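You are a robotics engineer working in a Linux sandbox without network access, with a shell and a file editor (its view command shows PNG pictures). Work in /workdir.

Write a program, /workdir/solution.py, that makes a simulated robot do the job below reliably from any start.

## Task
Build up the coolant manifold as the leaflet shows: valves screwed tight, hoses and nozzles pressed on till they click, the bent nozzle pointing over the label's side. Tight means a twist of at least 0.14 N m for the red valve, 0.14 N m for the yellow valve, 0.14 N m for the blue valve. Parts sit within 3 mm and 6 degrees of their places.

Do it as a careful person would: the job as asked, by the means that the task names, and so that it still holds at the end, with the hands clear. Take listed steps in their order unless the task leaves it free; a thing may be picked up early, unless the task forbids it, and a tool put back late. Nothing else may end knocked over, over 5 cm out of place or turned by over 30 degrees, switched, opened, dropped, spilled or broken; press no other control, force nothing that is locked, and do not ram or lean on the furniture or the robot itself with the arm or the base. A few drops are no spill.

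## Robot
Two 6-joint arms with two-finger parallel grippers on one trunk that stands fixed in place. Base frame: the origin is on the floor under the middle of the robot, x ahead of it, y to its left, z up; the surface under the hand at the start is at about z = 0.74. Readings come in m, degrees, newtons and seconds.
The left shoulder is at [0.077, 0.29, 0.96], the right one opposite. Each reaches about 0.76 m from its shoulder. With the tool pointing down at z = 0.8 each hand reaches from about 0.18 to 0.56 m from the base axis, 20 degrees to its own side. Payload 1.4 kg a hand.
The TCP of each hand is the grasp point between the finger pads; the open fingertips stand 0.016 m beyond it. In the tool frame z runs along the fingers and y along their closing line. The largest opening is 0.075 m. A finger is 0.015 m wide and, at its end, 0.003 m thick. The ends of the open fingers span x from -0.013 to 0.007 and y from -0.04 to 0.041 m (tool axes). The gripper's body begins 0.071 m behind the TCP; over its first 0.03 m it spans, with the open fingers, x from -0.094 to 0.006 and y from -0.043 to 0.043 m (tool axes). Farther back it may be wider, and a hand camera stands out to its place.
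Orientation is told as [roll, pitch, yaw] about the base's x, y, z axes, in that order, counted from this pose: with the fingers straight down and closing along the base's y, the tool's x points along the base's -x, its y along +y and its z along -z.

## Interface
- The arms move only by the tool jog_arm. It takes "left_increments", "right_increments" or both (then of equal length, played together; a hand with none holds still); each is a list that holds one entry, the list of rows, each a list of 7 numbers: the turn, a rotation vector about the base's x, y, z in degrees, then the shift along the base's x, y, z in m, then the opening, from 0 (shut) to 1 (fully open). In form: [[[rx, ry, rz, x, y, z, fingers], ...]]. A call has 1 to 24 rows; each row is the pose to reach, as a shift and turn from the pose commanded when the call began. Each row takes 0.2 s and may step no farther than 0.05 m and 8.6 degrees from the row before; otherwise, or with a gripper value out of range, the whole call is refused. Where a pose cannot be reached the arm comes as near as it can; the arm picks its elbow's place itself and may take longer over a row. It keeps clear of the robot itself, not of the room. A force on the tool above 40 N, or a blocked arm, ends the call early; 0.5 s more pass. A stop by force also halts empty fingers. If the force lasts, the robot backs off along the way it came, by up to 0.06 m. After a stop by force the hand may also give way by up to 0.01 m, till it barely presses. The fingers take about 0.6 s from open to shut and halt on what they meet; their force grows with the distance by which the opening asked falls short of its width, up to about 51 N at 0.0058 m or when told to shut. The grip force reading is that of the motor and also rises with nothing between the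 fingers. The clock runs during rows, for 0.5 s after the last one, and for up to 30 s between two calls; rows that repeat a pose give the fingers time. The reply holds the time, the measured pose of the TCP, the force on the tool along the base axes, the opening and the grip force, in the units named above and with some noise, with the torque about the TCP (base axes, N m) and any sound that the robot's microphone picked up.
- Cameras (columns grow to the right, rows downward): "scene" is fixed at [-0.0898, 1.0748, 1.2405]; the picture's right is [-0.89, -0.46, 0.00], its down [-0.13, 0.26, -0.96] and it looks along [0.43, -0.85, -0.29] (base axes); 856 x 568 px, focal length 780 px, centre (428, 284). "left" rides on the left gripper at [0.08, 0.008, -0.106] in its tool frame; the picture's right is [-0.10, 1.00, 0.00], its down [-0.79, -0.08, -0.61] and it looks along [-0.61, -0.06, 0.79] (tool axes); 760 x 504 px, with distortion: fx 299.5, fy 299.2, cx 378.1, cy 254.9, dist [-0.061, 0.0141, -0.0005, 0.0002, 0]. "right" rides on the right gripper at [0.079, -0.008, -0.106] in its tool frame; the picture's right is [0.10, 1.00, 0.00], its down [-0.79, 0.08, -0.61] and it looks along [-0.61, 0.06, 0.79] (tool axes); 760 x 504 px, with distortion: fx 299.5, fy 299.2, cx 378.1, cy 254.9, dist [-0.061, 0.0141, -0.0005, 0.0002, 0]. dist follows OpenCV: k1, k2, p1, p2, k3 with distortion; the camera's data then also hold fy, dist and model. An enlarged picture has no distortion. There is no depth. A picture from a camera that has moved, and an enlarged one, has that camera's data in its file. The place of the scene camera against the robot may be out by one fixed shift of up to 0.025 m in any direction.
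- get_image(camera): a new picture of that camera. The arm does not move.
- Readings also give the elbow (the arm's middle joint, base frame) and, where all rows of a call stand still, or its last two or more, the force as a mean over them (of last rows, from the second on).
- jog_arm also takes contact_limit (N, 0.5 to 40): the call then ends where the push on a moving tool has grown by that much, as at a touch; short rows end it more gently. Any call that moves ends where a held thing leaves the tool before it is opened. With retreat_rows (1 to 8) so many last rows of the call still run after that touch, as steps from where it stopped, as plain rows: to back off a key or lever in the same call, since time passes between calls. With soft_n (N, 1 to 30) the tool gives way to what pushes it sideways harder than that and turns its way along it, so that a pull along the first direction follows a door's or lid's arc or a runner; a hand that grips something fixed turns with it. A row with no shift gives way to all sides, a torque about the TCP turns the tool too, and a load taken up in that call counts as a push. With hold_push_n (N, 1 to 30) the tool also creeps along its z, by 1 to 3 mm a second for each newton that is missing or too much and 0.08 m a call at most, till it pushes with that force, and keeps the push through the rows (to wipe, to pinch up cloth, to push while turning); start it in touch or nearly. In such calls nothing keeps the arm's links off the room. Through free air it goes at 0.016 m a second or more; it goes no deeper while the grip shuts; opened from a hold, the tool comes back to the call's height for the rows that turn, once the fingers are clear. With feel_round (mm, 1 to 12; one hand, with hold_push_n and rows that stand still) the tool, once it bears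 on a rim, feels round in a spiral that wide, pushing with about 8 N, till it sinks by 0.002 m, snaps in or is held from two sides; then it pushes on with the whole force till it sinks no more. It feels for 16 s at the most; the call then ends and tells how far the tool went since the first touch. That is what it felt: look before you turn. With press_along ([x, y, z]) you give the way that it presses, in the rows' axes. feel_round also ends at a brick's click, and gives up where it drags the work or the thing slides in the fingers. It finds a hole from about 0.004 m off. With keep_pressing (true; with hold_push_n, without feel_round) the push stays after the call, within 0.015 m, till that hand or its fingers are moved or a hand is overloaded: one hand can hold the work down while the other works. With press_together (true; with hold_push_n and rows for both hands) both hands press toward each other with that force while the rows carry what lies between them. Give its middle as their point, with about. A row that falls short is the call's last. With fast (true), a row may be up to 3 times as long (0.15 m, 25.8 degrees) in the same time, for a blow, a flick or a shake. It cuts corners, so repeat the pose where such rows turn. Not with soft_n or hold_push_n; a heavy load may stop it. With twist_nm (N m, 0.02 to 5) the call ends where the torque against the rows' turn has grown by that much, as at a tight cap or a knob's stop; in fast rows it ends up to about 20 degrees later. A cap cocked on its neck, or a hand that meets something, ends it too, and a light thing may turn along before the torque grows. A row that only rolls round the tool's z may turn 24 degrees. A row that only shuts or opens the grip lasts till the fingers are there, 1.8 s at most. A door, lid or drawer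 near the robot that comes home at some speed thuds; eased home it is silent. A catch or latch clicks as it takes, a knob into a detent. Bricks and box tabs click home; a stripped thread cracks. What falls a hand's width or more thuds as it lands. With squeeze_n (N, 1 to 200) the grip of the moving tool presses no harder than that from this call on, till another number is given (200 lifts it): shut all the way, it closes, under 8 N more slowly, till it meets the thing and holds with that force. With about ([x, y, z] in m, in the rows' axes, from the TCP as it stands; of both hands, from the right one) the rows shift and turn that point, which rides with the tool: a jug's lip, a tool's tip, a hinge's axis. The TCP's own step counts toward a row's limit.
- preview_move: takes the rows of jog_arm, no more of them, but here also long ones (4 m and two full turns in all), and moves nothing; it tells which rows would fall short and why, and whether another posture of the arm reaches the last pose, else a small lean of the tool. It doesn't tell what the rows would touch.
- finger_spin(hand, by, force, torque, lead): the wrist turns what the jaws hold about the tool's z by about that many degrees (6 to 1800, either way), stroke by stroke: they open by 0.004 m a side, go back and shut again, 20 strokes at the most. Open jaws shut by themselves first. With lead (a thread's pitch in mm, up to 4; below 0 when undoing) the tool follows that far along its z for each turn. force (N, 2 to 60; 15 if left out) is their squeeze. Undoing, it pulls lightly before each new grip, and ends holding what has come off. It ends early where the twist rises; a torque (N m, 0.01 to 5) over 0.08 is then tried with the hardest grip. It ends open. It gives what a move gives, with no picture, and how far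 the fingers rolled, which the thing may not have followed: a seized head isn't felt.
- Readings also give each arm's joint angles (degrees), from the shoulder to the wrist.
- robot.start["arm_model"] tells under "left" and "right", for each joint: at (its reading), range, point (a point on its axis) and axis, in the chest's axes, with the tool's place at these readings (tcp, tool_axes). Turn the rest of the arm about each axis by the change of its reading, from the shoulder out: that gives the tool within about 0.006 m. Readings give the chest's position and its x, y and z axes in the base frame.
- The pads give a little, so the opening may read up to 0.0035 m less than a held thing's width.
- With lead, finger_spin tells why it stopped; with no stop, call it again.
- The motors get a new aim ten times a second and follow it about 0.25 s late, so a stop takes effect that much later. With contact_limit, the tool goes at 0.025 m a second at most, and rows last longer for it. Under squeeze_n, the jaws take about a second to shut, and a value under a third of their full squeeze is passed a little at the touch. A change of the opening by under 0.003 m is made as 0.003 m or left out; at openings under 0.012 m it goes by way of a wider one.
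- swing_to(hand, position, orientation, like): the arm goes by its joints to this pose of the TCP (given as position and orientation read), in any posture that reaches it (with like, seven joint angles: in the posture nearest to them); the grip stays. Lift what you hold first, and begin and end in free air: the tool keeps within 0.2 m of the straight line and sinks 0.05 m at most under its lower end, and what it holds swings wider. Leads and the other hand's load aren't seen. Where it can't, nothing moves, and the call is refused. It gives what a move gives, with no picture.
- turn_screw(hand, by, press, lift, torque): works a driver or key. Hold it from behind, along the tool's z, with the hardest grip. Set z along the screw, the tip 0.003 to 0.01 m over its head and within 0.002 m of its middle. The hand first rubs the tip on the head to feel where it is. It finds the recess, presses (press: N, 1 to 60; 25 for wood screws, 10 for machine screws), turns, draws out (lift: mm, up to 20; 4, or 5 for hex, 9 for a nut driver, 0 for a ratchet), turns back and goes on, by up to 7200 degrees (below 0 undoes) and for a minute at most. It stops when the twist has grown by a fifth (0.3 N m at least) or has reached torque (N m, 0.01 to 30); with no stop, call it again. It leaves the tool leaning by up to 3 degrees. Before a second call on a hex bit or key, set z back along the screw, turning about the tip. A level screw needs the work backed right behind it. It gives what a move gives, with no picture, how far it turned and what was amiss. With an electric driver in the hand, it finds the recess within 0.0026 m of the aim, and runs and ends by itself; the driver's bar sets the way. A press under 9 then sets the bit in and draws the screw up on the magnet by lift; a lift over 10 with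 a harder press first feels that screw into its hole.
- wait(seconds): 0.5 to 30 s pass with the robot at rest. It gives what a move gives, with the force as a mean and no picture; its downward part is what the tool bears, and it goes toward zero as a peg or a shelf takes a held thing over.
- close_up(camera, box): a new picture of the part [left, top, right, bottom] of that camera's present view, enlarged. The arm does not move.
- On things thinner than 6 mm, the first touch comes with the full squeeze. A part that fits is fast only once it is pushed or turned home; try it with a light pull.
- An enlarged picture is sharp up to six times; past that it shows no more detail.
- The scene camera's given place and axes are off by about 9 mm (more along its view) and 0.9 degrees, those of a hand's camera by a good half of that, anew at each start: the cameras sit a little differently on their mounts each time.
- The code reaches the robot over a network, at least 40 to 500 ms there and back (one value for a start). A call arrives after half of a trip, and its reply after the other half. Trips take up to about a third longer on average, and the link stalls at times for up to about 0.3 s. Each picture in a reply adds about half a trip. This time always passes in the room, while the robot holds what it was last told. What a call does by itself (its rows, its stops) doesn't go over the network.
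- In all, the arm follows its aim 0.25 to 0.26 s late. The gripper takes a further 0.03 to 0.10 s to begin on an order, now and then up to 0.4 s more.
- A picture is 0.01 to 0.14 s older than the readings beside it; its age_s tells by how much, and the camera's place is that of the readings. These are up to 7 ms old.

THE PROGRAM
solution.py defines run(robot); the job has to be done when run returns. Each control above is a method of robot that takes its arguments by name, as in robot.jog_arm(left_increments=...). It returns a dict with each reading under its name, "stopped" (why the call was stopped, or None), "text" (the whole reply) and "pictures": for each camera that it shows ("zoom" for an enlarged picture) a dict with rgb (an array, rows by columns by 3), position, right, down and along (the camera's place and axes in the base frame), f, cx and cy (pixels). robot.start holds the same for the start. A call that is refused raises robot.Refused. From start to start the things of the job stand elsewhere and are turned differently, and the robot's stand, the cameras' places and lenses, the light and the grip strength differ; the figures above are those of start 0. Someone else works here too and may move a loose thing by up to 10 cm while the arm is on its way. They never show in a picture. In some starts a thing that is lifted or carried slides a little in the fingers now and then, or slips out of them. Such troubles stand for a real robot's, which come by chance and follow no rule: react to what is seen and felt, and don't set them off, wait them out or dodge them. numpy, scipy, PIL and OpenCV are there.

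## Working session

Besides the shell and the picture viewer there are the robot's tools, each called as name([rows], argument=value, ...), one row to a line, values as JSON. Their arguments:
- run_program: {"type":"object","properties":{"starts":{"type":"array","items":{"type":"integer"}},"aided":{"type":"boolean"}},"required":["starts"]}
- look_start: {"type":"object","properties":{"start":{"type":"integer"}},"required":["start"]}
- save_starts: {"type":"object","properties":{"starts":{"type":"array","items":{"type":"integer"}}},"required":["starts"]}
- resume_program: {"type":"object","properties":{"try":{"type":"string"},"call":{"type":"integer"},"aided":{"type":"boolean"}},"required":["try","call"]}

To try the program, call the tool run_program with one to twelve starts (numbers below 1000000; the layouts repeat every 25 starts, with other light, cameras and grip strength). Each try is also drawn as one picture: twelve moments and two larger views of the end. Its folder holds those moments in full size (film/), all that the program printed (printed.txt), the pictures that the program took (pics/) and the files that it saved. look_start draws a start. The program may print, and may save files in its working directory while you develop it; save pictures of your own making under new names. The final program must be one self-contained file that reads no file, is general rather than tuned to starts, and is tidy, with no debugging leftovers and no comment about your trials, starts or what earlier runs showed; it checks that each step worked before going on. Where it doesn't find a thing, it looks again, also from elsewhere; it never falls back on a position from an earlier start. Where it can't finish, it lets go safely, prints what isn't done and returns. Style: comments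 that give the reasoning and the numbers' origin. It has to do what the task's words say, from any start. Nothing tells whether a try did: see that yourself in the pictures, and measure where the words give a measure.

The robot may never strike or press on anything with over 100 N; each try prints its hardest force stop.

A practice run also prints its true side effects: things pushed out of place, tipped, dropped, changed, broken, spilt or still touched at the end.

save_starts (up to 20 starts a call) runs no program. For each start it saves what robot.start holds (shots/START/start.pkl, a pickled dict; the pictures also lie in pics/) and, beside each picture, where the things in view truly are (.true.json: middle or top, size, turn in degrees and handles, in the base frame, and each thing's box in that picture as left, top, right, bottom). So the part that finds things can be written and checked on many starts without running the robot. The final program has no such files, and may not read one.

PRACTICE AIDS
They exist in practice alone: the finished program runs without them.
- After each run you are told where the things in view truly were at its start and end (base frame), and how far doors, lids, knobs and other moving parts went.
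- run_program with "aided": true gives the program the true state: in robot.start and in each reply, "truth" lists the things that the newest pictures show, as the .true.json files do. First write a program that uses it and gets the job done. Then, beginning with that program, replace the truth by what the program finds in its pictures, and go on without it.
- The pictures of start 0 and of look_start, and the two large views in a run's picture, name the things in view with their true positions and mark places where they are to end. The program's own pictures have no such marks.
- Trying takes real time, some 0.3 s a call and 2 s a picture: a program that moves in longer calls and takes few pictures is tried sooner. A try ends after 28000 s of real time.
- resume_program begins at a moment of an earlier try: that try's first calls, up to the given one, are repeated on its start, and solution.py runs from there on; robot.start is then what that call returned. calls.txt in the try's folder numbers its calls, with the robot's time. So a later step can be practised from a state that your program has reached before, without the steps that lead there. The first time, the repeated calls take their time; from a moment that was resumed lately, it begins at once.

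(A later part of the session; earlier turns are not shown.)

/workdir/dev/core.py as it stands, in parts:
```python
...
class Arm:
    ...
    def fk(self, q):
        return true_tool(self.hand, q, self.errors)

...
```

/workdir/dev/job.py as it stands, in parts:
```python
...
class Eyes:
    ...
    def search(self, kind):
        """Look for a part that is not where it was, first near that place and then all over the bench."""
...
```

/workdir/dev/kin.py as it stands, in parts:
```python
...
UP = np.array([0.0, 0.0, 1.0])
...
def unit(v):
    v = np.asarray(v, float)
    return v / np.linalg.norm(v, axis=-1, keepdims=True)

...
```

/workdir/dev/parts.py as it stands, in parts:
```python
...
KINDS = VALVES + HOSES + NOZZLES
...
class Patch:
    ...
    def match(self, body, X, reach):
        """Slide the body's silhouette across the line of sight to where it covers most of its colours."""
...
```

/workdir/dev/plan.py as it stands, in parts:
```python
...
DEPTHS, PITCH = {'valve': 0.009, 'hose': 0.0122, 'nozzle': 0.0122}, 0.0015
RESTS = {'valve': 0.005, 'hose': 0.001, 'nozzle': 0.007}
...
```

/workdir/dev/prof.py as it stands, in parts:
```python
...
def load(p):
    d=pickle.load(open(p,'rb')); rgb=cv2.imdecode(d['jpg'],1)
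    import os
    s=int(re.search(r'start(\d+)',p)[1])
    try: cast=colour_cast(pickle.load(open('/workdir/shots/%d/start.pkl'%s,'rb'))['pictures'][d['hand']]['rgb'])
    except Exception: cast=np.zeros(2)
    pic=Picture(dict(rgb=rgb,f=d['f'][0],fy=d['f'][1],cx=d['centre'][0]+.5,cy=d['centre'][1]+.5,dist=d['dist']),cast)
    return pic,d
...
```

```bash
cd /workdir/dev; cat > putstat.py <<'EOF'
import sys; sys.path.insert(0,'/workdir/dev')
from job import *
import glob,re,os
np.set_printoptions(precision=1,suppress=True,linewidth=200)
vec=lambda s:np.array(re.search(r'\[([^\]]*)\]',s)[1].split(),float)
out={}
for run in sorted(sum([glob.glob('/workdir/runs/%s_start*'%a) for a in sys.argv[1:]],[])):
    name=None
    for line in open(run+'/out.txt'):
        m=re.match(r'\[(\d+) \d+s\] (.*)',line)
        if not m: continue
        n,t=int(m[1]),m[2]
        if t.startswith('put '): name=' '.join(t.split()[1:3]); k=0
        if t.startswith('  at') and name:
            h=float(t.split()[1]); kind=[x for x in KINDS if x.name==name][0]
            if abs(h-1000*DEPTHS[kind.family]-1.5)<0.6: pre=vec(t)
        if t.startswith('  in?'):
            d=pickle.load(open('%s/d%03d_seat.pkl'%(run,n),'rb')); T=fk(d['hand'],d['read'])[0]
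            a=unit(T[:3,2]*[1,1,0]); l=np.cross(UP,a); off=vec(t); ok=off[2]<1000*RESTS[kind.family]+2.5
            out.setdefault(kind.family,[]).append((ok,run[-12:],name,d['hand'][0],k,round(np.degrees(np.arccos(-T[2,2]))),pre@a,pre@l,off@a,off@l,off[2])); k+=1
for f,rows in out.items():
    A=np.array([r[6:] for r in rows if r[0] and r[4]==0]); print(f,len(A),'pre a,l  in a,l,z: mean',A.mean(0),'sd',A.std(0))
    for r in rows:
        if not r[0] or r[4]: print('  ',*r[:6],np.array(r[6:]))
EOF
python3 putstat.py 043 044 047 048; awk -F'[][ ]' '$2>=368 && $2<=400' ../runs/048_start204/out.txt | cut -c1-140
```

```text
valve 49 pre a,l  in a,l,z: mean [0.4 0.2 1.1 0.2 5.9] sd [1.5 0.6 1.1 0.5 0.9]
   False s/043_start0 yellow valve l 0 64 [1.  6.1 2.7 4.3 9. ]
   False s/043_start0 yellow valve l 1 65 [-0.   6.4  1.6  4.6  9. ]
   False s/043_start0 yellow valve l 2 65 [-1.   5.4  1.5  4.4  8.6]
   False s/043_start0 yellow valve l 3 65 [-5.3  4.9  2.5  4.   8.8]
   False s/043_start0 yellow valve l 4 64 [2.6 6.5 0.4 4.3 9.1]
   False s/043_start0 yellow valve l 0 67 [2.9 4.2 1.5 3.5 8.8]
   False s/043_start0 yellow valve l 1 67 [6.8 4.4 1.  3.2 8.8]
   False s/043_start0 yellow valve l 2 67 [5.8 5.1 0.9 4.6 8.7]
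   False s/043_start0 yellow valve l 3 67 [-2.8  6.3  2.   4.6  8.8]
   False s/043_start0 yellow valve l 4 67 [ 3.6  6.1 -0.   4.7  8.9]
   False s/043_start0 yellow valve l 0 67 [-0.7  3.9  1.6  3.7  8.7]
   False s/043_start0 yellow valve l 1 67 [-3.1  4.6  2.7  4.1  8.8]
   False s/043_start0 yellow valve l 2 67 [2.4 5.  1.  4.4 9. ]
   False s/043_start0 yellow valve l 3 68 [-2.6  6.6  7.   5.2  8.6]
   False s/043_start0 yellow valve l 4 67 [-4.8  6.9  3.6  5.5  8.7]
   False s/043_start0 yellow valve l 0 66 [0.2 4.5 0.9 3.7 8.8]
   False s/043_start0 yellow valve l 1 66 [8.6 4.3 3.6 4.3 9.1]
   False s/043_start0 yellow valve l 2 67 [-0.2  7.   1.2  4.1  8.9]
   True s/043_start0 yellow valve l 3 66 [0.6 6.8 1.8 0.1 6.5]
   False s/043_start0 blue valve l 1 66 [-5.7  3.8 -0.4  3.1  9. ]
   False s/043_start0 blue valve l 2 66 [-4.8  4.8  0.1  3.   8.5]
   False s/043_start0 blue valve l 3 66 [-2.7  5.4 -0.5  2.5  8.7]
   False s/043_start0 blue valve l 4 67 [-2.9  4.8  0.3  2.6  8.8]
   False s/043_start0 blue valve l 0 67 [0.7 4.1 0.3 3.5 8.7]
   False s/043_start0 blue valve l 1 67 [-2.1  3.   1.6  1.8  8.8]
   False s/043_start0 blue valve l 2 67 [-2.   2.5  0.7  2.3  8.8]
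   False s/043_start0 blue valve l 3 67 [-3.3  3.4 -0.1  2.4  8.6]
   False s/043_start0 blue valve l 4 67 [-2.1  3.5 -0.6  2.3  8.5]
   True s/043_start0 blue valve l 1 66 [3.  2.8 2.5 1.5 7.1]
   True s/043_start0 blue valve l 2 66 [ 0.   3.   4.5 -0.4  4.7]
   False s/043_start0 blue valve l 3 68 [-1.7  2.1  0.   2.3  8.8]
   False s/043_start0 blue valve l 4 70 [2.  2.2 2.  0.8 8.4]
hose 42 pre a,l  in a,l,z: mean [ 0.   0.3 -0.4 -0.1  1.7] sd [0.6 0.6 0.6 0.4 0.8]
   False s/043_start0 medium hose r 0 85 [ 0.3 -2.   1.8 -1.8  9.9]
   False s/044_start0 medium hose r 0 84 [-0.2 -0.3  1.1 -0.3  8.9]
   True s/044_start0 medium hose r 1 91 [-3.6  1.3 -3.  -0.7 -0.1]
   False /044_start11 short hose r 0 55 [ 0.2 -0.6  1.3 -0.4  9.7]
   False /044_start11 short hose r 1 57 [ 1.8 -1.1  1.6 -0.8 12.1]
   False /044_start11 short hose r 2 57 [ 0.3 -3.1  0.5 -2.  11.7]
   False /044_start11 short hose r 3 57 [-0.9  0.1 -0.5 -0.2 10. ]
   True /044_start11 short hose r 4 53 [0.1 0.7 0.4 0.2 1.4]
   False s/044_start5 long hose r 0 46 [ 3.4  2.   2.6  1.2 11.6]
   True s/044_start5 long hose r 1 43 [ 0.8  1.2 -0.2 -0.7  2.2]
   False 048_start201 short hose r 0 56 [ 0.3  0.2  1.2 -0.1 10.3]
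   True 048_start201 short hose r 1 54 [-0.3  0.1 -1.8  0.2  1.8]
   False 048_start202 medium hose r 0 57 [-0.1  0.7  1.3  0.8 10.5]
   False 048_start202 medium hose r 1 57 [ 0.6  1.1  1.8  0.6 12.3]
   False 048_start202 medium hose r 2 56 [ 0.1 -0.8  0.8 -1.6 11. ]
   False 048_start202 medium hose r 3 58 [-1.9  0.5  1.  -0.4 11.9]
   False 048_start202 medium hose r 4 57 [ 0.7 -0.3  0.5  0.5 11.7]
   False 048_start202 medium hose r 5 57 [-1.4  0.3  0.9  0.1 11.9]
   False 048_start204 short hose r 0 66 [ 0.   0.2  4.1  0.5 10.4]
   False 048_start204 short hose r 1 65 [ 0.2  0.4  3.7 -0.3  5.2]
   True 048_start204 short hose r 2 64 [ 0.5 -0.3  0.1 -0.4  3. ]
   False 048_start210 short hose r 0 56 [-0.3 -0.7  1.4  0.  10.7]
   True 048_start210 short hose r 1 54 [-0.1  0.3 -2.   0.1  2.5]
nozzle 46 pre a,l  in a,l,z: mean [ 0.1  0.   1.4 -0.2  7.7] sd [0.6 0.4 2.3 0.5 0.9]
   False s/043_start0 jet nozzle r 1 85 [ 1.8 -0.4 11.3  0.6 11.4]
   False s/043_start0 jet nozzle r 2 79 [ 0.  -0.1 16.3  0.6 11. ]
   False s/043_start0 jet nozzle r 3 62 [-0.7  0.4  4.4  0.  14.1]
   False s/043_start0 jet nozzle r 4 63 [ 0.8 -0.5  5.2  0.7 14.1]
   False /043_start11 jet nozzle r 1 75 [ 0.9  0.7  6.5 -0.3  9.9]
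   True /043_start11 jet nozzle r 2 76 [ 1.1 -0.7  5.6 -0.3  8.8]
   False /043_start11 jet nozzle r 3 76 [-1.   0.1  5.2 -0.3  9.7]
   True /043_start11 jet nozzle r 4 75 [0.2 0.7 4.4 0.2 7.7]
   True /043_start11 jet nozzle r 1 74 [ 0.6  0.   5.1 -0.5  7.8]
   False /043_start11 jet nozzle r 0 76 [-0.2  0.1  6.2 -0.6 10.2]
   False /043_start11 jet nozzle r 1 77 [-0.9  0.1  6.1 -0.3 10.6]
   True /043_start11 jet nozzle r 2 76 [-0.8  0.1  6.  -0.6  8.6]
   False /043_start11 jet nozzle r 3 76 [-0.5  0.4  6.2 -0.5 10.4]
   False /043_start11 jet nozzle r 4 76 [ 0.5 -0.1  5.  -0.2 10.8]
   True /043_start11 jet nozzle r 1 73 [-1.1  0.4  6.6 -0.7  8.6]
   False /043_start11 jet nozzle r 2 72 [-0.5  0.8  6.9 -0.6  9.7]
   True /043_start11 jet nozzle r 3 71 [ 0.9  0.   5.2 -0.3  8.6]
   False /043_start11 jet nozzle r 4 71 [-0.5  0.1  8.8 -1.1 13.6]
   False s/043_start3 jet nozzle r 1 71 [-1.3  0.6  8.5 -0.4 10. ]
   False s/043_start3 jet nozzle r 2 64 [-0.9  0.2  4.   0.3 12.3]
   False s/043_start3 jet nozzle r 3 65 [ 0.3  1.1  7.5 -0.8 10.8]
   True s/043_start3 jet nozzle r 4 65 [-0.3  0.1  8.  -0.1  8.7]
   True s/043_start5 jet nozzle r 1 66 [-0.2  0.8  5.5 -0.7  8.6]
   True s/043_start5 jet nozzle r 2 65 [-0.2  0.2  6.8 -1.   8.9]
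   True s/043_start5 jet nozzle r 3 55 [ 1.   0.7 11.3 -0.5  6.6]
   True s/043_start5 jet nozzle r 4 56 [-0.6  0.8 10.6 -0.7  7.1]
   False s/043_start5 jet nozzle r 0 68 [-0.9  0.5  4.5 -0.8 10.4]
   False s/043_start5 jet nozzle r 1 64 [ 0.4  1.   8.2 -0.7 10.4]
   False s/043_start5 jet nozzle r 2 53 [ 1.4  0.1  3.6  1.  14.1]
   False s/043_start5 jet nozzle r 3 55 [-1.5  0.2  9.9  0.1 11. ]
   False s/043_start5 jet nozzle r 4 55 [-0.1 -0.4  7.9 -0.4 11.5]
   False s/043_start5 jet nozzle r 0 71 [-0.2  0.6  5.4 -0.5 12. ]
   False s/043_start5 jet nozzle r 1 68 [-0.8 -0.6 10.6  0.5 13.9]
   False s/043_start5 jet nozzle r 2 71 [ 0.5 -0.3  9.8 -1.1 15.2]
   False s/043_start5 jet nozzle r 3 71 [ 1.4 -0.7 12.  -0.2 12.4]
   False s/043_start5 jet nozzle r 4 71 [ 0.4 -0.2  8.4 -0.6 15.2]
   False s/043_start5 jet nozzle r 1 70 [-1.5 -0.1  5.9 -0.4  9.8]
   True s/043_start5 jet nozzle r 2 58 [-0.8 -0.7  9.7 -0.3  7. ]
   True s/043_start5 jet nozzle r 3 59 [ 0.7 -0.1  9.5 -0.3  6.9]
   True s/043_start5 jet nozzle r 4 58 [ 0.9  0.2  9.3 -0.4  6.2]
   True s/043_start5 jet nozzle r 1 62 [ 0.5 -0.1  6.6 -0.5  7.7]
   False s/043_start5 jet nozzle r 2 64 [ 0.5 -1.   7.7 -0.3  9.5]
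   True s/043_start5 jet nozzle r 3 62 [ 0.1 -0.2  6.2 -0.9  7.9]
   True s/043_start5 jet nozzle r 4 54 [ 1.5 -0.1 11.4 -0.3  6.1]
   True s/043_start5 jet nozzle r 1 58 [-1.3 -0.7  7.9 -0.2  7.2]
   True s/043_start5 jet nozzle r 2 58 [-1.  -0.5  8.4 -0.6  7.8]
   True s/043_start5 jet nozzle r 3 57 [-0.2 -0.   8.7 -0.1  7. ]
   True s/043_start5 jet nozzle r 4 58 [-0.9  0.5  7.6 -0.6  8.1]
   False s/043_start5 jet nozzle r 0 72 [-0.   0.7  5.2 -0.9 11.9]
   False s/043_start5 jet nozzle r 1 68 [-0.  -0.2 11.  -0.6 12.3]
   False s/043_start5 jet nozzle r 1 71 [-1.1 -0.9  5.6 -1.  11.3]
   False s/043_start5 jet nozzle r 2 74 [ 0.  -0.7  6.3 -1.2 12.6]
   False s/043_start5 jet nozzle r 3 76 [-0.4  0.1 10.9 -1.  12.3]
   False s/043_start5 jet nozzle r 4 68 [ 0.   0.7 12.2 -0.9 12.5]
   False s/043_start5 jet nozzle l 1 86 [ 0.6  0.7  2.3 -0.5 12. ]
   True s/043_start5 jet nozzle l 2 84 [-1.1  0.6  4.4  0.   8.5]
   False s/043_start5 jet nozzle l 3 85 [-0.5  0.1  3.7  0.1 10.8]
   True s/043_start5 jet nozzle l 4 82 [0.7 0.1 4.1 0.1 8.6]
   True s/044_start0 jet nozzle r 1 76 [ 0.5  0.5  0.4 -0.4  6.3]
   True s/044_start0 jet nozzle r 2 77 [ 0.8 -0.4  0.3 -0.1  6.7]
   True s/044_start0 jet nozzle r 3 77 [ 0.9  0.6 -0.2 -0.2  6.7]
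   True s/044_start0 jet nozzle r 4 77 [0.3 0.  0.2 0.2 6.9]
   True s/044_start0 jet nozzle r 5 77 [ 0.5 -0.2 -0.2 -0.3  6.7]
   False s/044_start0 jet nozzle r 1 77 [ 0.4 -0.   1.3  1.  10. ]
   False s/044_start0 jet nozzle r 2 77 [-0.2 -0.4  1.2  0.5 10.5]
   True s/044_start0 jet nozzle r 3 77 [ 1.  -0.5 -0.6 -0.3  7.1]
   True s/044_start0 jet nozzle r 4 77 [-0.8 -0.3 -0.2 -0.1  6.5]
   True s/044_start0 jet nozzle r 5 77 [-0.1  0.  -0.1 -0.2  7. ]
   True s/044_start0 jet nozzle r 1 76 [-0.2 -0.4 -0.6 -0.1  7.2]
   True s/044_start0 jet nozzle r 2 77 [ 0.5 -0.5  0.2 -0.4  7. ]
   True s/044_start0 jet nozzle r 3 77 [-0.6 -0.1 -0.4 -0.4  7.1]
   True s/044_start0 jet nozzle r 4 76 [ 0.7 -0.1 -0.4 -0.4  7.1]
   True s/044_start0 jet nozzle r 5 77 [ 0.8  0.8 -0.5 -0.7  7.1]
   True s/044_start0 jet nozzle r 1 76 [-0.2  0.1 -0.3  0.1  6.8]
   True s/044_start0 jet nozzle r 2 76 [ 0.5 -0.2  1.5 -0.4  6.8]
   True s/044_start0 jet nozzle r 3 83 [-0.9 -0.5  0.7 -0.4  8.9]
   True s/044_start0 jet nozzle r 4 85 [-0.   0.5  0.1 -0.5  6.9]
   True s/044_start0 jet nozzle r 5 85 [-0.1  0.  -0.2 -0.5  7.4]
   False s/044_start0 jet nozzle r 0 82 [ 0.  -0.2  1.3 -0.2  9.9]
   True s/044_start0 jet nozzle r 1 82 [ 2.3  0.2 -0.2 -1.2  9.2]
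   True s/044_start0 jet nozzle r 2 81 [ 0.2 -0.5  1.7  0.   7.3]
   True s/044_start0 jet nozzle r 3 81 [-1.2 -0.5  0.4 -0.   6.7]
   False s/044_start0 jet nozzle r 4 82 [-0.8 -0.   2.4 -0.5 10.1]
   True s/044_start0 jet nozzle r 5 81 [ 0.2  0.1  0.2 -0.1  6.6]
   True /044_start11 jet nozzle r 1 80 [ 0.4 -0.3  0.7 -0.   7.8]
   True /044_start11 jet nozzle r 2 79 [-0.3 -0.2  0.5  0.   5.2]
   True /044_start11 jet nozzle r 3 82 [ 0.8 -0.7 -0.2 -0.4  5.5]
   True /044_start11 jet nozzle r 4 86 [-0.4  0.1 -0.7 -0.4  7.3]
   False /044_start11 jet nozzle r 5 86 [-0.2 -0.6  2.7 -0.8  9.7]
   True /044_start11 jet nozzle r 1 68 [-0.9 -0.2  3.5 -0.2  7.4]
   True /044_start11 jet nozzle r 2 68 [-0.7 -0.4  3.6 -0.6  7.2]
   True /044_start11 jet nozzle r 3 68 [ 0.5 -0.1  4.2 -0.2  7.8]
   True /044_start11 jet nozzle r 4 67 [ 0.7 -0.3  3.8 -0.2  7.3]
   True /044_start11 jet nozzle r 5 69 [-0.1  0.3  3.  -0.5  6.9]
   True /044_start11 jet nozzle r 1 67 [ 1.  -0.1 -1.1  0.4  5.1]
   True /044_start11 jet nozzle r 2 67 [ 0.4  0.7 -0.1 -0.6  6.1]
   True /044_start11 jet nozzle r 3 70 [ 0.1  0.3  3.9 -0.   7.6]
   True /044_start11 jet nozzle r 4 68 [ 0.8 -0.4  3.   0.3  7.1]
   True /044_start11 jet nozzle r 5 69 [-0.5  0.5  1.1 -0.1  8.8]
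   True /044_start11 jet nozzle r 1 71 [ 0.6  0.6  4.1 -0.1  7.1]
   True /044_start11 jet nozzle r 2 71 [-1.1  0.2  1.2 -0.4  6.8]
   True /044_start11 jet nozzle r 3 72 [ 0.6 -0.4  4.8 -0.2  7.6]
   True /044_start11 jet nozzle r 4 70 [-0.4 -0.4  1.  -0.4  6.2]
   True /044_start11 jet nozzle r 5 70 [ 0.1  0.3  1.5 -0.6  6.2]
   True /044_start11 jet nozzle r 1 66 [ 0.5 -1.   4.4 -0.5  6.9]
   True /044_start11 jet nozzle r 2 66 [ 0.4 -0.7  0.7 -0.5  6.4]
   True /044_start11 jet nozzle r 3 68 [ 0.5  0.5  1.6 -0.3  7.2]
   True /044_start11 jet nozzle r 4 65 [-0.9  0.5  5.2  0.   6.9]
   True /044_start11 jet nozzle r 5 64 [ 0.5  0.3  1.8 -0.7  5.6]
   True s/044_start3 jet nozzle r 1 67 [ 0.3 -0.3  3.9  0.3  6.6]
   True s/044_start3 jet nozzle r 2 67 [ 0.3  0.7 -0.1  0.2  5.2]
   False s/044_start3 jet nozzle r 3 68 [ 0.9 -0.4  1.8 -1.   9.8]
   True s/044_start3 jet nozzle r 4 68 [-0.2 -0.4  4.   0.   6.2]
   True s/044_start3 jet nozzle r 5 68 [-1.2 -0.2  3.7  0.6  7.2]
   True s/044_start3 jet nozzle r 1 67 [-0.1 -0.6  4.1  0.1  6.9]
   True s/044_start3 jet nozzle r 2 67 [ 0.4 -1.   3.9  0.2  6.4]
   True s/044_start3 jet nozzle r 3 67 [2.1 0.3 4.4 0.3 6.9]
   True s/044_start3 jet nozzle r 4 66 [-0.3 -0.2  4.2  0.3  6.7]
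   True s/044_start3 jet nozzle r 5 67 [-0.  -0.2  4.2  0.2  7. ]
   True s/044_start3 jet nozzle r 1 72 [-0.4  0.2  3.5  0.6  7.2]
   True s/044_start3 jet nozzle r 2 72 [-0.4 -0.8 -0.  -0.5  5.6]
   True s/044_start3 jet nozzle r 3 72 [ 0.2 -0.5  3.3 -0.   6.9]
   True s/044_start3 jet nozzle r 4 72 [-1.  -0.2  0.5  0.1  8.3]
   True s/044_start3 jet nozzle r 5 72 [-0.2  0.1  2.8  0.1  6.8]
   True s/044_start3 jet nozzle r 1 66 [-1.1  0.4  4.3  0.   7. ]
   True s/044_start3 jet nozzle r 2 65 [-0.6  0.1  4.6  0.4  6.9]
   True s/044_start3 jet nozzle r 3 65 [ 1.  -0.1  4.5  0.3  7.9]
   True s/044_start3 jet nozzle r 4 64 [ 0.5 -0.4  0.2  0.5  6. ]
   True s/044_start3 jet nozzle r 5 66 [-0.5 -0.9  4.3  0.1  7.2]
   True s/044_start5 jet nozzle r 1 66 [ 0.2  0.1  1.2 -0.4  7.1]
   True s/044_start5 jet nozzle r 2 67 [ 1.8 -0.4  2.5  0.   6.9]
   True s/044_start5 jet nozzle r 3 67 [ 0.3 -0.2 -0.2 -0.2  6.4]
   True s/044_start5 jet nozzle r 4 67 [-0.4  0.6  1.1 -0.5  6.9]
   True s/044_start5 jet nozzle r 5 68 [ 0.1  0.3  2.5 -0.1  6.8]
   False s/044_start5 jet nozzle r 0 66 [-0.2  0.5  2.7  0.1 10. ]
   True s/044_start5 jet nozzle r 1 66 [ 0.2 -0.1  1.3 -0.8  6.8]
   True s/044_start5 jet nozzle r 2 64 [-0.5 -0.6  1.1 -0.3  6.8]
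   True s/044_start5 jet nozzle r 3 64 [-0.1  0.5  1.  -0.4  6.5]
   True s/044_start5 jet nozzle r 4 64 [-0.6 -0.2  0.9 -0.3  6.5]
   True s/044_start5 jet nozzle r 5 64 [-0.2 -0.4  0.9 -0.5  6.7]
   True s/044_start5 jet nozzle l 1 67 [-0.8  0.2  0.2 -0.2  6.4]
   True s/044_start5 jet nozzle l 2 67 [ 0.5  0.3  0.  -0.2  6.7]
   True s/044_start5 jet nozzle l 3 68 [-0.6 -0.8  0.2 -0.2  6.3]
   True s/044_start5 jet nozzle l 4 67 [ 0.2  1.  -0.1  0.1  6.4]
   True s/044_start5 jet nozzle l 5 68 [ 0.2 -0.2  1.  -0.2  8.9]
   True s/044_start5 jet nozzle l 1 66 [-1.2 -0.2 -1.3 -0.   6.2]
   True s/044_start5 jet nozzle l 2 66 [ 0.1 -0.5  0.2 -0.5  6.7]
   True s/044_start5 jet nozzle l 3 67 [-1.1 -0.2  1.8 -0.6  6.4]
   False s/044_start5 jet nozzle l 4 67 [ 0.9 -0.4  1.6 -0.4  9.9]
   True s/044_start5 jet nozzle l 5 68 [0.1 0.2 0.1 0.1 8.5]
   False 048_start202 fan nozzle r 0 85 [0.9 0.5 1.1 0.8 9.7]
   False 048_start202 fan nozzle r 1 86 [ 0.3  0.   1.6 -0.2 11.6]
   False 048_start202 fan nozzle r 2 87 [-1.1 -0.4 -0.1 -0.4  9.5]
   False 048_start202 fan nozzle r 3 85 [-1.5 -0.3  1.6 -0.2 11.4]
   True 048_start202 fan nozzle r 4 86 [-1.   0.5 -0.4  0.3  9.5]
[369 709s]   at 14 [ 2.79  0.31 15.53] [-0.8 -0.4  0.4] 
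[371 711s]   at 14 [ 0.54 -0.12 11.4 ] [-2.  -0.9 -0.3] 
[372 713s]   at 8 [ 0.16 -0.64  9.61] [-3.  -1.1  0.5] 
[373 714s]   at 3 [ 0.77 -0.18  3.85] [-5.2 -2.6  3.2] 
[374 715s]   at -1 [ 1.12 -0.42  3.37] [-8.9 -3.5  7.8] 
[375 716s]   nudged 2 [-0.18  0.74  3.41] [3.7 1.5 1.5] 
[376 718s]   nudged 4 [-0.79  2.28  3.19] [2.5 0.5 2.3] 
[377 718s]   seat 0.87 [-0.1  1.1  3.4 -1.1  2.6  0.2] [0.2 0.1 0.1]
[377 718s]   in? [ 0.29 -0.32  2.97]
[379 720s] above short hose right 15.0 25.0 -20.0 70.0
[382 726s]   seat 0.85 [-6.6  6.9  0.1  0.2  0.2  0.6] [0.2 0.1 0.6]
[382 726s] gauge [0.42 0.65] [-0.4  0.  -1.8] [-0.1  0.2 -2.3] tilt 4.0 turn 30.2
[386 730s]   seat 0.85 [-0.9  0.2 -0.8 -0.   0.   0.1] [0.2 0.1 0.4]
[386 730s] gauge [0.42 0.61] [-0.4  0.2 -1.9] [-0.2  0.3 -2.1] tilt 4.1 turn 30.1
[389 734s]   shut 0.0 turn 0.0 [-1.97 -1.29  6.93]
[389 734s] TROUBLE the short hose is not in the fingers
[392 740s] travel missed [ 0.6  -1.41  2.48 -1.89  0.15 -0.07]
[395 742s] found short hose [ 664.82 -133.67  750.56] [ 146.25  -57.84 -116.31] [  0.66   0.76 202.54]
[395 742s] next short hose None 1.4
[396 746s] travel missed [ 0.22  0.07  1.89 -1.15  0.25  0.26]
[399 748s] sight short hose True [0.81 0.87 1.  ] [ 4.  -1.1 -4.8] tilt 91 z 745.7
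[399 748s] pick short hose right cost 2.3 gap 0.036 slant -6 lean 130 q [  9.  72.  50.  26. -24. -42.]
```

```bash
cd /workdir/dev; ls; wc -l kin.py vis.py shapes.py core.py calib.py parts.py world.py plan.py job.py hands.py dbg.py y*.py; cat b.sh; cat mk.py
```

```text
arm0.py
b.sh
both.sh
calib.py
colstat.py
core.py
dbg.py
dry.py
e1.py
e10.py
e11.py
e2.py
e3.py
e4.py
e5.py
e6.py
e7.py
e8.py
e9.py
err.pkl
errfit.py
errfit2.py
errfit3.py
exp_base.py
hands.py
job.py
kin.py
last.sh
lay.py
manfit.py
mk.py
mock.py
mont.py
off.py
old
parts.py
plan.py
prof.py
putstat.py
rect.py
resume.txt
shapefit.py
shapes.py
sightstat.py
stock.py
top.py
topmap.py
vis.py
world.py
x1.py
x10.py
x11.py
x12.py
x13.py
x14.py
x2.py
x3.py
x4.py
x5.py
x6.py
x7.py
x8.py
x9.py
y1.py
y2.py
y3.py
    85 kin.py
   224 vis.py
    49 shapes.py
   309 core.py
   121 calib.py
   238 parts.py
   179 world.py
   297 plan.py
   265 job.py
   343 hands.py
    59 dbg.py
     5 y1.py
    18 y2.py
    56 y3.py
  2248 total
#!/bin/bash
python3 /workdir/dev/mk.py kin vis shapes core calib parts world plan job hands dbg "$@" && python3 -m py_compile /workdir/solution.py && echo built
import sys
out=''
for f in sys.argv[1:]:
    s=open('/workdir/dev/'+f+'.py').read()
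    if '#BEGIN' in s: s=s[s.index('#BEGIN')+6:]
    if '#STOP' in s: s=s[:s.index('#STOP')]
    out+=s+'\n'
open('/workdir/solution.py','w').write(out)
```

```bash
cd /workdir/dev; cat plan.py
```

```text
from world import *
#BEGIN
DEPTHS, PITCH = {'valve': 0.009, 'hose': 0.0122, 'nozzle': 0.0122}, 0.0015
RESTS = {'valve': 0.005, 'hose': 0.001, 'nozzle': 0.007}
COLUMNS = [list(column) for column in zip(VALVES, HOSES, NOZZLES)]
PAD = -0.003
TIP_CORNERS = np.array([[x, side, 0.016] for x in (-0.011, 0.006) for side in (-1, 1)])
HOLDS = {'valve': (40, 17), 'hose': (20.5, 36.5, 8, 52.5, 68.5), 'nozzle': (8.5, 6.5)}


def column_of(kind):
    return next(column for column in COLUMNS if kind in column)


def seat_of(kind):
    """Where the part belongs, in the manifold's frame."""
    column = column_of(kind)
    below = column[:column.index(kind)]
    height = sum(part.length - DEPTHS[part.family] for part in below) - DEPTHS[kind.family]
    return pose(p=PORTS[column[0].colour] + height * UP)


def resting(kind, turn=0.0):
    """Where the part stands before it is fast."""
    return shifted(seat_of(kind) @ about_z(turn), RESTS[kind.family] * UP)


def grid(*ranges):
    return [axis.ravel().astype(float) for axis in np.meshgrid(*ranges, indexing='ij')]


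def turned(axis, degrees):
    return rot(np.multiply.outer(degrees, axis))


def about_z(degrees):
    return pose(turned(UP, degrees))


def grasp(heading, lean, height, depth=0.005, across=PAD):
    """The tool's pose in a part's frame when the axis, at this height, lies this deep between the pads."""
    R = turned(UP, heading) @ turned([0, -1.0, 0], lean) @ DOWN
    return pose(R, np.multiply.outer(height, UP) - R @ [across, 0, depth])


def balls_of(kind, H):
    """A part at H in the tool frame, as balls along its axis."""
    z = np.linspace(0.009, kind.length - 0.007, 6)
    radius = np.interp(z / kind.length, [0, 0.6, 1], [0.014 if kind.family == 'valve' else 0.011, 0.012, 0.008 if kind.round else 0.018])
    return np.c_[apply(H, np.outer(z, UP)), radius]


def padded(balls, extra=0.006):
    """The body of the hand and the camera get a wider berth than the fingers, whose place is better known."""
    return balls + np.outer(ramp(-balls[:, 2], 0.0, 0.09) * extra, [0, 0, 0, 1])


def lowest_corner(tool, gap):
    """The height of the fingertips' lowest corner, with the pads this far apart (the tips are 3.3 mm thick)."""
    half = np.broadcast_to(gap / 2 + 0.0033, tool.shape[:-2])
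    corners = TIP_CORNERS * np.stack([np.ones_like(half), half, np.ones_like(half)], -1)[..., None, :]
    return tool[..., 2, 3] + np.einsum('...ij,...j->...i', corners, tool[..., 2, :3]).min(-1)


def way_in(tool):
    """The way to come in between the fingers: as near to the vertical as the plane midway between them allows."""
    closing = tool[..., :3, 1]
    return unit(UP - closing * closing[..., 2:])


def way_out(tool):
    """The way to take open fingers off a standing part: upward and back along themselves."""
    return unit(UP - tool[..., :3, 2])


def pinches(kind, G):
    """Whether a finger would meet the fan's blade or the bent nozzle's spout before it meets the socket."""
    if kind.round:
        return np.zeros(len(G), bool)
    points = ([[x, s * y, z] for x in (-3, 3) for s in (-1, 1) for y, z in ((11.5, 32), (13.5, 36), (16, 40), (15.6, 43))]
              if kind.colour == 'yellow' else [[-x, y, z] for x in (12, 17, 21.7) for y in (-4, 4) for z in (26, 33)])
    P = apply(inv(G), np.array(points) / 1000) * 1000
    covered = (P[..., 2] < 17) & (P[..., 0] < 7) & (P[..., 0] > -12 - (16 - P[..., 2]) * 83 / 87)
    return (covered & (np.abs(P[..., 1]) > 10.7)).any(1)


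class Choice:
    """A grasp G (the tool in the part's frame) by an arm; the fingers come in at gap and stop at width."""

    def __init__(self, cost, arm, G, gap, width):
        self.cost, self.arm, self.G, self.gap, self.width = cost, arm, G, gap, width


def cheapest(choices):
    return min((choice for choice in choices if choice), key=lambda choice: choice.cost, default=None)


class Grasps:
    """Ways to take a part at pose T. The fingers close across its axis or, on a short lying part, end to end."""

    def __init__(self, kind, T):
        self.kind, self.T = kind, T
        down = -T[2, :3]
        foot = apply(T, kind.points)[:, 2].min()
        self.floor = max(foot, 0.3 * TABLE + 0.7 * foot)
        heights = [h / 1000 for h in HOLDS[kind.family] if h < kind.length * 1000 - 15]
        below = np.degrees(np.arctan2(down[1], down[0]))
        if abs(down[2]) < 0.7:
            tilt, flip, lean, height = grid(np.arange(-42, 43, 6), (0, 1), np.arange(45, 156, 5), heights)
            heading, lean = below + tilt + 180 * flip, lean * (1 - 2 * flip)
        else:
            heading, lean, height = grid(np.arange(0, 360, 10), np.arange(-20, 71, 5), heights)
        G = grasp(heading, lean, height, 0.004)
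        width = np.where((kind.family == 'valve') & (height < 0.024), 0.0278, 0.022)
        if abs(down[2]) < 0.7 and kind.length < 0.065:
            roll, skew, slope, flip = grid(np.arange(-50, 51, 5), (-10, 0, 10), (-10, 0, 10), (-90, 90))
            R = turned(UP, below + roll) @ rot([0, -90, 0]) @ DOWN @ turned(UP, flip + skew) @ turned([1.0, 0, 0], slope)
            G = np.concatenate([G, pose(R, kind.middle - R @ [0.0, 0, 0.004])])
            width, lean, height = (np.r_[old, np.full(len(R), new)] for old, new in ((width, kind.length), (lean, np.nan), (height, kind.length / 2)))
        # Back off along the fingers till their tips, once shut, just clear the bench.
        tool = T @ G
        back = np.maximum(0, (self.floor + 0.0008 - lowest_corner(tool, width)) / np.maximum(-tool[:, 2, 2], 0.05))
        G[:, :3, 3] -= G[:, :3, 2] * back[:, None]
        sine, cosine = np.abs(np.sin(np.radians(lean))), np.abs(np.cos(np.radians(lean)))
        overlap = np.where(np.isnan(lean), 0.014 - back, (0.012 - back) * sine + 0.008 * cosine)
        keep = (overlap > 0.001) & (tool[:, 2, 2] < -0.3) & (np.isnan(lean) | ~pinches(kind, G))
        self.G, self.lean, self.height, self.width = G[keep], lean[keep], height[keep], width[keep]
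        slant = np.degrees(np.arcsin(np.abs(tool[keep, 2, 1]))) * (abs(down[2]) < 0.7)
        self.cost = 0.008 * slant ** 2 + 8 * ramp(overlap[keep], 0.007, 0.001) ** 2 + 8 * np.isnan(self.lean)
        if abs(down[2]) > 0.7 and kind.family == 'nozzle':
            self.cost += 0.3 * np.abs(self.lean - 15)

    def best(self, world, arm, extra=0.0, without=()):
        """The cheapest of these grasps for this arm, or None. Cost: each term is some 10 where it gets risky."""
        tool = self.T @ self.G
        margin = np.minimum(arm.ik(tool)[1], arm.ik(shifted(tool, 0.045 * UP))[1])
        cost = np.where(margin > 1.5, self.cost + extra + 12 * ramp(margin, 14, 1.5) ** 2, np.inf)
        order, best = np.argsort(cost)[:np.isfinite(cost).sum()], None
        for batch in np.array_split(order, 1 + len(order) // 60):
            if not len(batch) or best and cost[batch[0]] > best.cost:
                break
            for width, (play, penalty) in itertools.product(set(self.width[batch]), ((0.014, 0.0), (0.008, 4.0))):
                pick, gap = batch[self.width[batch] == width], min(0.075, width + play)
                balls, way = padded(hand_balls(gap)), way_in(tool[pick])
                sunk = np.maximum(0, self.floor - lowest_corner(tool[pick], gap))
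                at = shifted(tool[pick], way * (sunk / way[:, 2])[:, None])
                room = np.minimum(*(world.clearance(arm, P, balls, [self.kind, *without], floor=False) for P in (at, shifted(at, 0.02 * way))))
                low = (apply(at, balls[:, :3])[..., 2] - balls[:, 3] - self.floor).min(-1)
                total = np.where((room > 0) & (low > -0.002), cost[pick] + penalty + 15 * ramp(room, 0.007, 0.0) ** 2, np.inf)
                if np.isfinite(total.min()):
                    best = cheapest([best, Choice(total.min(), arm, self.G[pick[total.argmin()]], gap, width)])
        return best


def fitting(world, arm, kind, G):
    """For parts held by the grasps G: the cost of this arm's best way to put them on their seat, and their turn then."""
    seat = world.manifold @ seat_of(kind)
    turns = np.arange(0, 360, 10.0)
    tool = (seat @ about_z(turns))[None] @ G[:, None]
    q, margin = arm.ik(np.stack([tool, shifted(tool, 0.04 * UP)]))
    margin = margin.min(0)
    cost = np.where(margin > 3, 12 * ramp(margin, 18, 3) ** 2 + 0.05 * np.abs(q[0, ..., 4]) + 0.02 * np.abs(q[0, ..., 5]), np.inf)
    if not kind.round:
        cost += 0.02 * np.abs(off_turn(kind, turns))
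    ok = np.isfinite(cost)
    room = world.clearance(arm, tool[ok], padded(hand_balls(0.036)), column_of(kind))
    cost[ok] += np.where(room > 0.002, 15 * ramp(room, 0.015, 0.002) ** 2, np.inf)
    return cost.min(1), turns[cost.argmin(1)]


def off_turn(kind, turn):
    """How far a nozzle is turned from where it should point; the fan looks the same after half a turn."""
    period = 180 if kind.colour == 'yellow' else 360
    return (turn + period / 2) % period - period / 2


LEANS = np.arange(15, 86, 5.0)


def lean_costs(world, arm, kind, height):
    """The cost of fitting, for each of LEANS. Small leans press best; beyond 85 degrees the camera meets the bench."""
    return fitting(world, arm, kind, grasp(0 * LEANS, LEANS, height + 0 * LEANS))[0] + 0.15 * np.abs(LEANS - 45)


def unlike(tool, near):
    return 0.0 if near is None else 0.15 * np.linalg.norm(rotvec(tool[:, :3, :3] @ near[:3, :3].T), axis=1)


def plan_any(world, arms, kind, near=None):
    """The safest way to take the part at all."""
    grasps = Grasps(kind, world.loose[kind])
    extra = 60 * np.abs(grasps.height - 0.45 * kind.length) + unlike(grasps.T @ grasps.G, near)
    return cheapest(grasps.best(world, arm, extra) for arm in arms)


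def plan_direct(world, arms, kind, near=None):
    """The best way to take the part so that the same hand can fit it, with its camera on the socket's side."""
    grasps, choices = Grasps(kind, world.loose[kind]), []
    for arm in arms:
        extra = np.full(len(grasps.G), np.inf)
        for height in set(grasps.height[grasps.lean > 0]):
            if kind.family != 'valve' or height > 0.024:
                costs = lean_costs(world, arm, kind, height) + 150 * abs(height - HOLDS[kind.family][0] / 1000)
                for lean, cost in zip(LEANS, costs):
                    extra[(grasps.lean == lean) & (grasps.height == height)] = cost
        extra[lowest_corner(grasps.G, grasps.width) < -0.0052] = np.inf
        choices.append(grasps.best(world, arm, extra + grasps.cost + unlike(grasps.T @ grasps.G, near)))
    return cheapest(choices)


def plan_laying(world, arms, arm, kind, H):
    """Where to lay a part that this arm holds at H, so that it can then be taken for fitting: its pose, or None."""
    x, y, heading = grid(np.arange(0.27, 0.44, 0.03), np.arange(-0.32, 0.33, 0.04), np.arange(0, 360, 15))
    lying = pose(turned(UP, heading) @ rot([0, kind.tilt, 0]), np.c_[x, y, np.full_like(x, TABLE + 0.011)]) @ pose(p=-kind.middle)
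    height, later = HOLDS[kind.family][0] / 1000, np.full(len(x), 60.0)
    for other in arms:
        for lean, cost in zip(LEANS, lean_costs(world, other, kind, height)):
            if lean > kind.tilt - 42 and np.isfinite(cost):
                tool = lying @ grasp(0, lean, height)
                margin = np.minimum(other.ik(tool)[1], other.ik(shifted(tool, 0.045 * UP))[1])
                later = np.minimum(later, cost + 40 * ramp(margin, 25, 0) ** 2)
    room = world.distance(apply(lying, np.outer(np.linspace(0, kind.length, 4), UP)), [kind]).min(1)
    ports = np.linalg.norm(lying[:, None, :2, 3] - apply(world.manifold, list(PORTS.values()))[:, :2], axis=2).min(1)
    later += np.where(room > 0.025, 15 * ramp(room, 0.07, 0.025) + 8 * ramp(ports, 0.18, 0.1), np.inf)
    later += 10 * np.linalg.norm(lying[:, :2, 3] - arm.tool[:2, 3], axis=1)
    # Of the rolls about its axis, those that leave the fingers level and upright; a nozzle rocks back from 30 degrees.
    rolls = np.arange(0, 360, 15.0)
    rests = np.array(kind.rolls if kind.colour == 'blue' else (0, 180))
    rock = 0 * rolls if kind.round else np.abs((rolls[:, None] - rests + 180) % 360 - 180).min(1)
    T = lying[:, None] @ about_z(rolls)
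    tool = T @ inv(H)
    drop = np.maximum(TABLE - apply(T[0], kind.points)[..., 2].min(1), TABLE - lowest_corner(tool[0], arm.gap + 0.008))
    fall = apply(T[0], kind.points)[..., 2].min(1) + drop - TABLE
    T, tool = shifted(T, np.outer(drop, UP)), shifted(tool, np.outer(drop, UP))
    margin = np.minimum(arm.ik(tool)[1], arm.ik(shifted(tool, 0.045 * UP))[1])
    cost = later[:, None] + 0.01 * rock ** 2 + 1500 * fall + 20 * (1 + tool[..., 2, 2]) + 12 * ramp(margin, 14, 3) ** 2
    cost[(margin < 3) | (tool[..., 2, 2] > -0.5)] = np.inf
    order = np.argsort(cost, axis=None)[:min(600, np.isfinite(cost).sum())]
    T, tool, cost = T.reshape(-1, 4, 4)[order], tool.reshape(-1, 4, 4)[order], cost.ravel()[order]
    clear = world.clearance(arm, tool, padded(hand_balls(min(0.075, arm.gap + 0.02))), [kind], floor=False) > 0.008
    T, cost = T[clear][:48:4], cost[clear][:48:4]
    for k, candidate in enumerate(T):
        then = plan_direct(world.supposing(loose={kind: candidate}), arms, kind)
        cost[k] += then.cost if then else 100
    return T[cost.argmin()] if len(T) else None


def sweeps(world, arm, kind, height, gap):
    """The unbroken ranges of heading through which this arm can turn about a standing part: (lean, headings, joints)."""
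    leans, headings = np.arange(5, 61, 5.0), np.arange(-180, 181, 5.0)
    lean, heading = grid(leans, headings)
    tool = world.manifold @ seat_of(kind) @ grasp(heading, lean, height + 0 * lean)
    q, margin = arm.ik(tool)
    ok = (margin > 7) & (np.abs(q[:, 4]) < 60)
    ok[ok] = world.clearance(arm, tool[ok], padded(hand_balls(gap)), column_of(kind)) > 0.004
    for lean, row, joints in zip(leans, ok.reshape(len(leans), -1), q.reshape(len(leans), -1, 6)):
        for first, end in np.flatnonzero(np.diff(np.r_[0, row, 0])).reshape(-1, 2):
            yield lean, headings[first:end], joints[first:end]


VALVE_HOLD, VALVE_GAP, TOP_GAP, WIDE_GAP, TIGHT = 0.040, 0.042, 0.040, 0.052, 0.2


def plan_screwing(world, arms, kind, near):
    """The arm, lean and end headings of the longest stroke; the arm that is there already gets 25 degrees' credit."""
    plans = [(headings[-1] - headings[0] - 0.8 * lean + 25 * (arm is near), arm, lean, headings[-1], headings[0])
             for arm in arms for lean, headings, _ in sweeps(world, arm, kind, VALVE_HOLD, VALVE_GAP) if len(headings) > 6]
    return max(plans, key=lambda plan: plan[0])[1:] if plans else None


def plan_pressing(world, arms, kind, turn, near):
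    """A grasp from above on a part that stands at this turn, from which it can be turned right (or nearer to that) and
    pressed hard: the arm, lean, heading, and the least and the greatest heading that it may be turned to."""
    height, plans = top_hold(kind), []
    needed = 0.0 if kind.round else -off_turn(kind, turn)
    for arm in arms:
        for lean, headings, q in sweeps(world, arm, kind, height, TOP_GAP):
            ends = np.clip(headings + needed, headings[0], headings[-1])
            per_newton, give = yielding(q, np.zeros((len(q), 3)))
            tool = arm.fk(q)
            way = np.minimum(*(world.clearance(arm, shifted(tool, far * way_out(tool)), padded(hand_balls(gap)), column_of(kind))
                               for far, gap in ((0.025, TOP_GAP), (0.055, WIDE_GAP))))
            way = 20 * ramp(way, 0.01, -0.005) ** 2 + 20 * ramp(arm.ik(shifted(tool, 0.055 * way_out(tool)))[1], 5, -5)
            pressed = q + 26 * per_newton
            room = np.minimum(pressed - LIMITS[:, 0], LIMITS[:, 1] - pressed).min(1)
            cost = way + np.interp(ends, headings, way + 2 * give + 10 * ramp(room, 4, -8) + 0.05 * np.abs(q[:, 4]) + 0.01 * np.abs(q[:, 5]))
            cost += 0.3 * np.abs(ends - headings - needed) + 15 * (np.abs(ends - headings - needed) > 0.5) + 6 * (arm is not near)
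            cost += 0.02 * np.abs(q - arm.q).max(1) + 4 * ramp(np.minimum(ends - headings[0], headings[-1] - ends), 15, 0)
            for error in (-8, 8):
                cost[pinches(kind, grasp(headings - turn + error, lean + 0 * headings, height + 0 * headings, 0.007))] = np.inf
            plans.append((cost.min(), arm, lean, headings[cost.argmin()], headings[0], headings[-1]))
    best = min(plans, key=lambda plan: plan[0], default=[np.inf])
    return best[1:] if np.isfinite(best[0]) else None


def top_hold(kind):
    return 0.010 if kind.family == 'nozzle' else 0.0365
```

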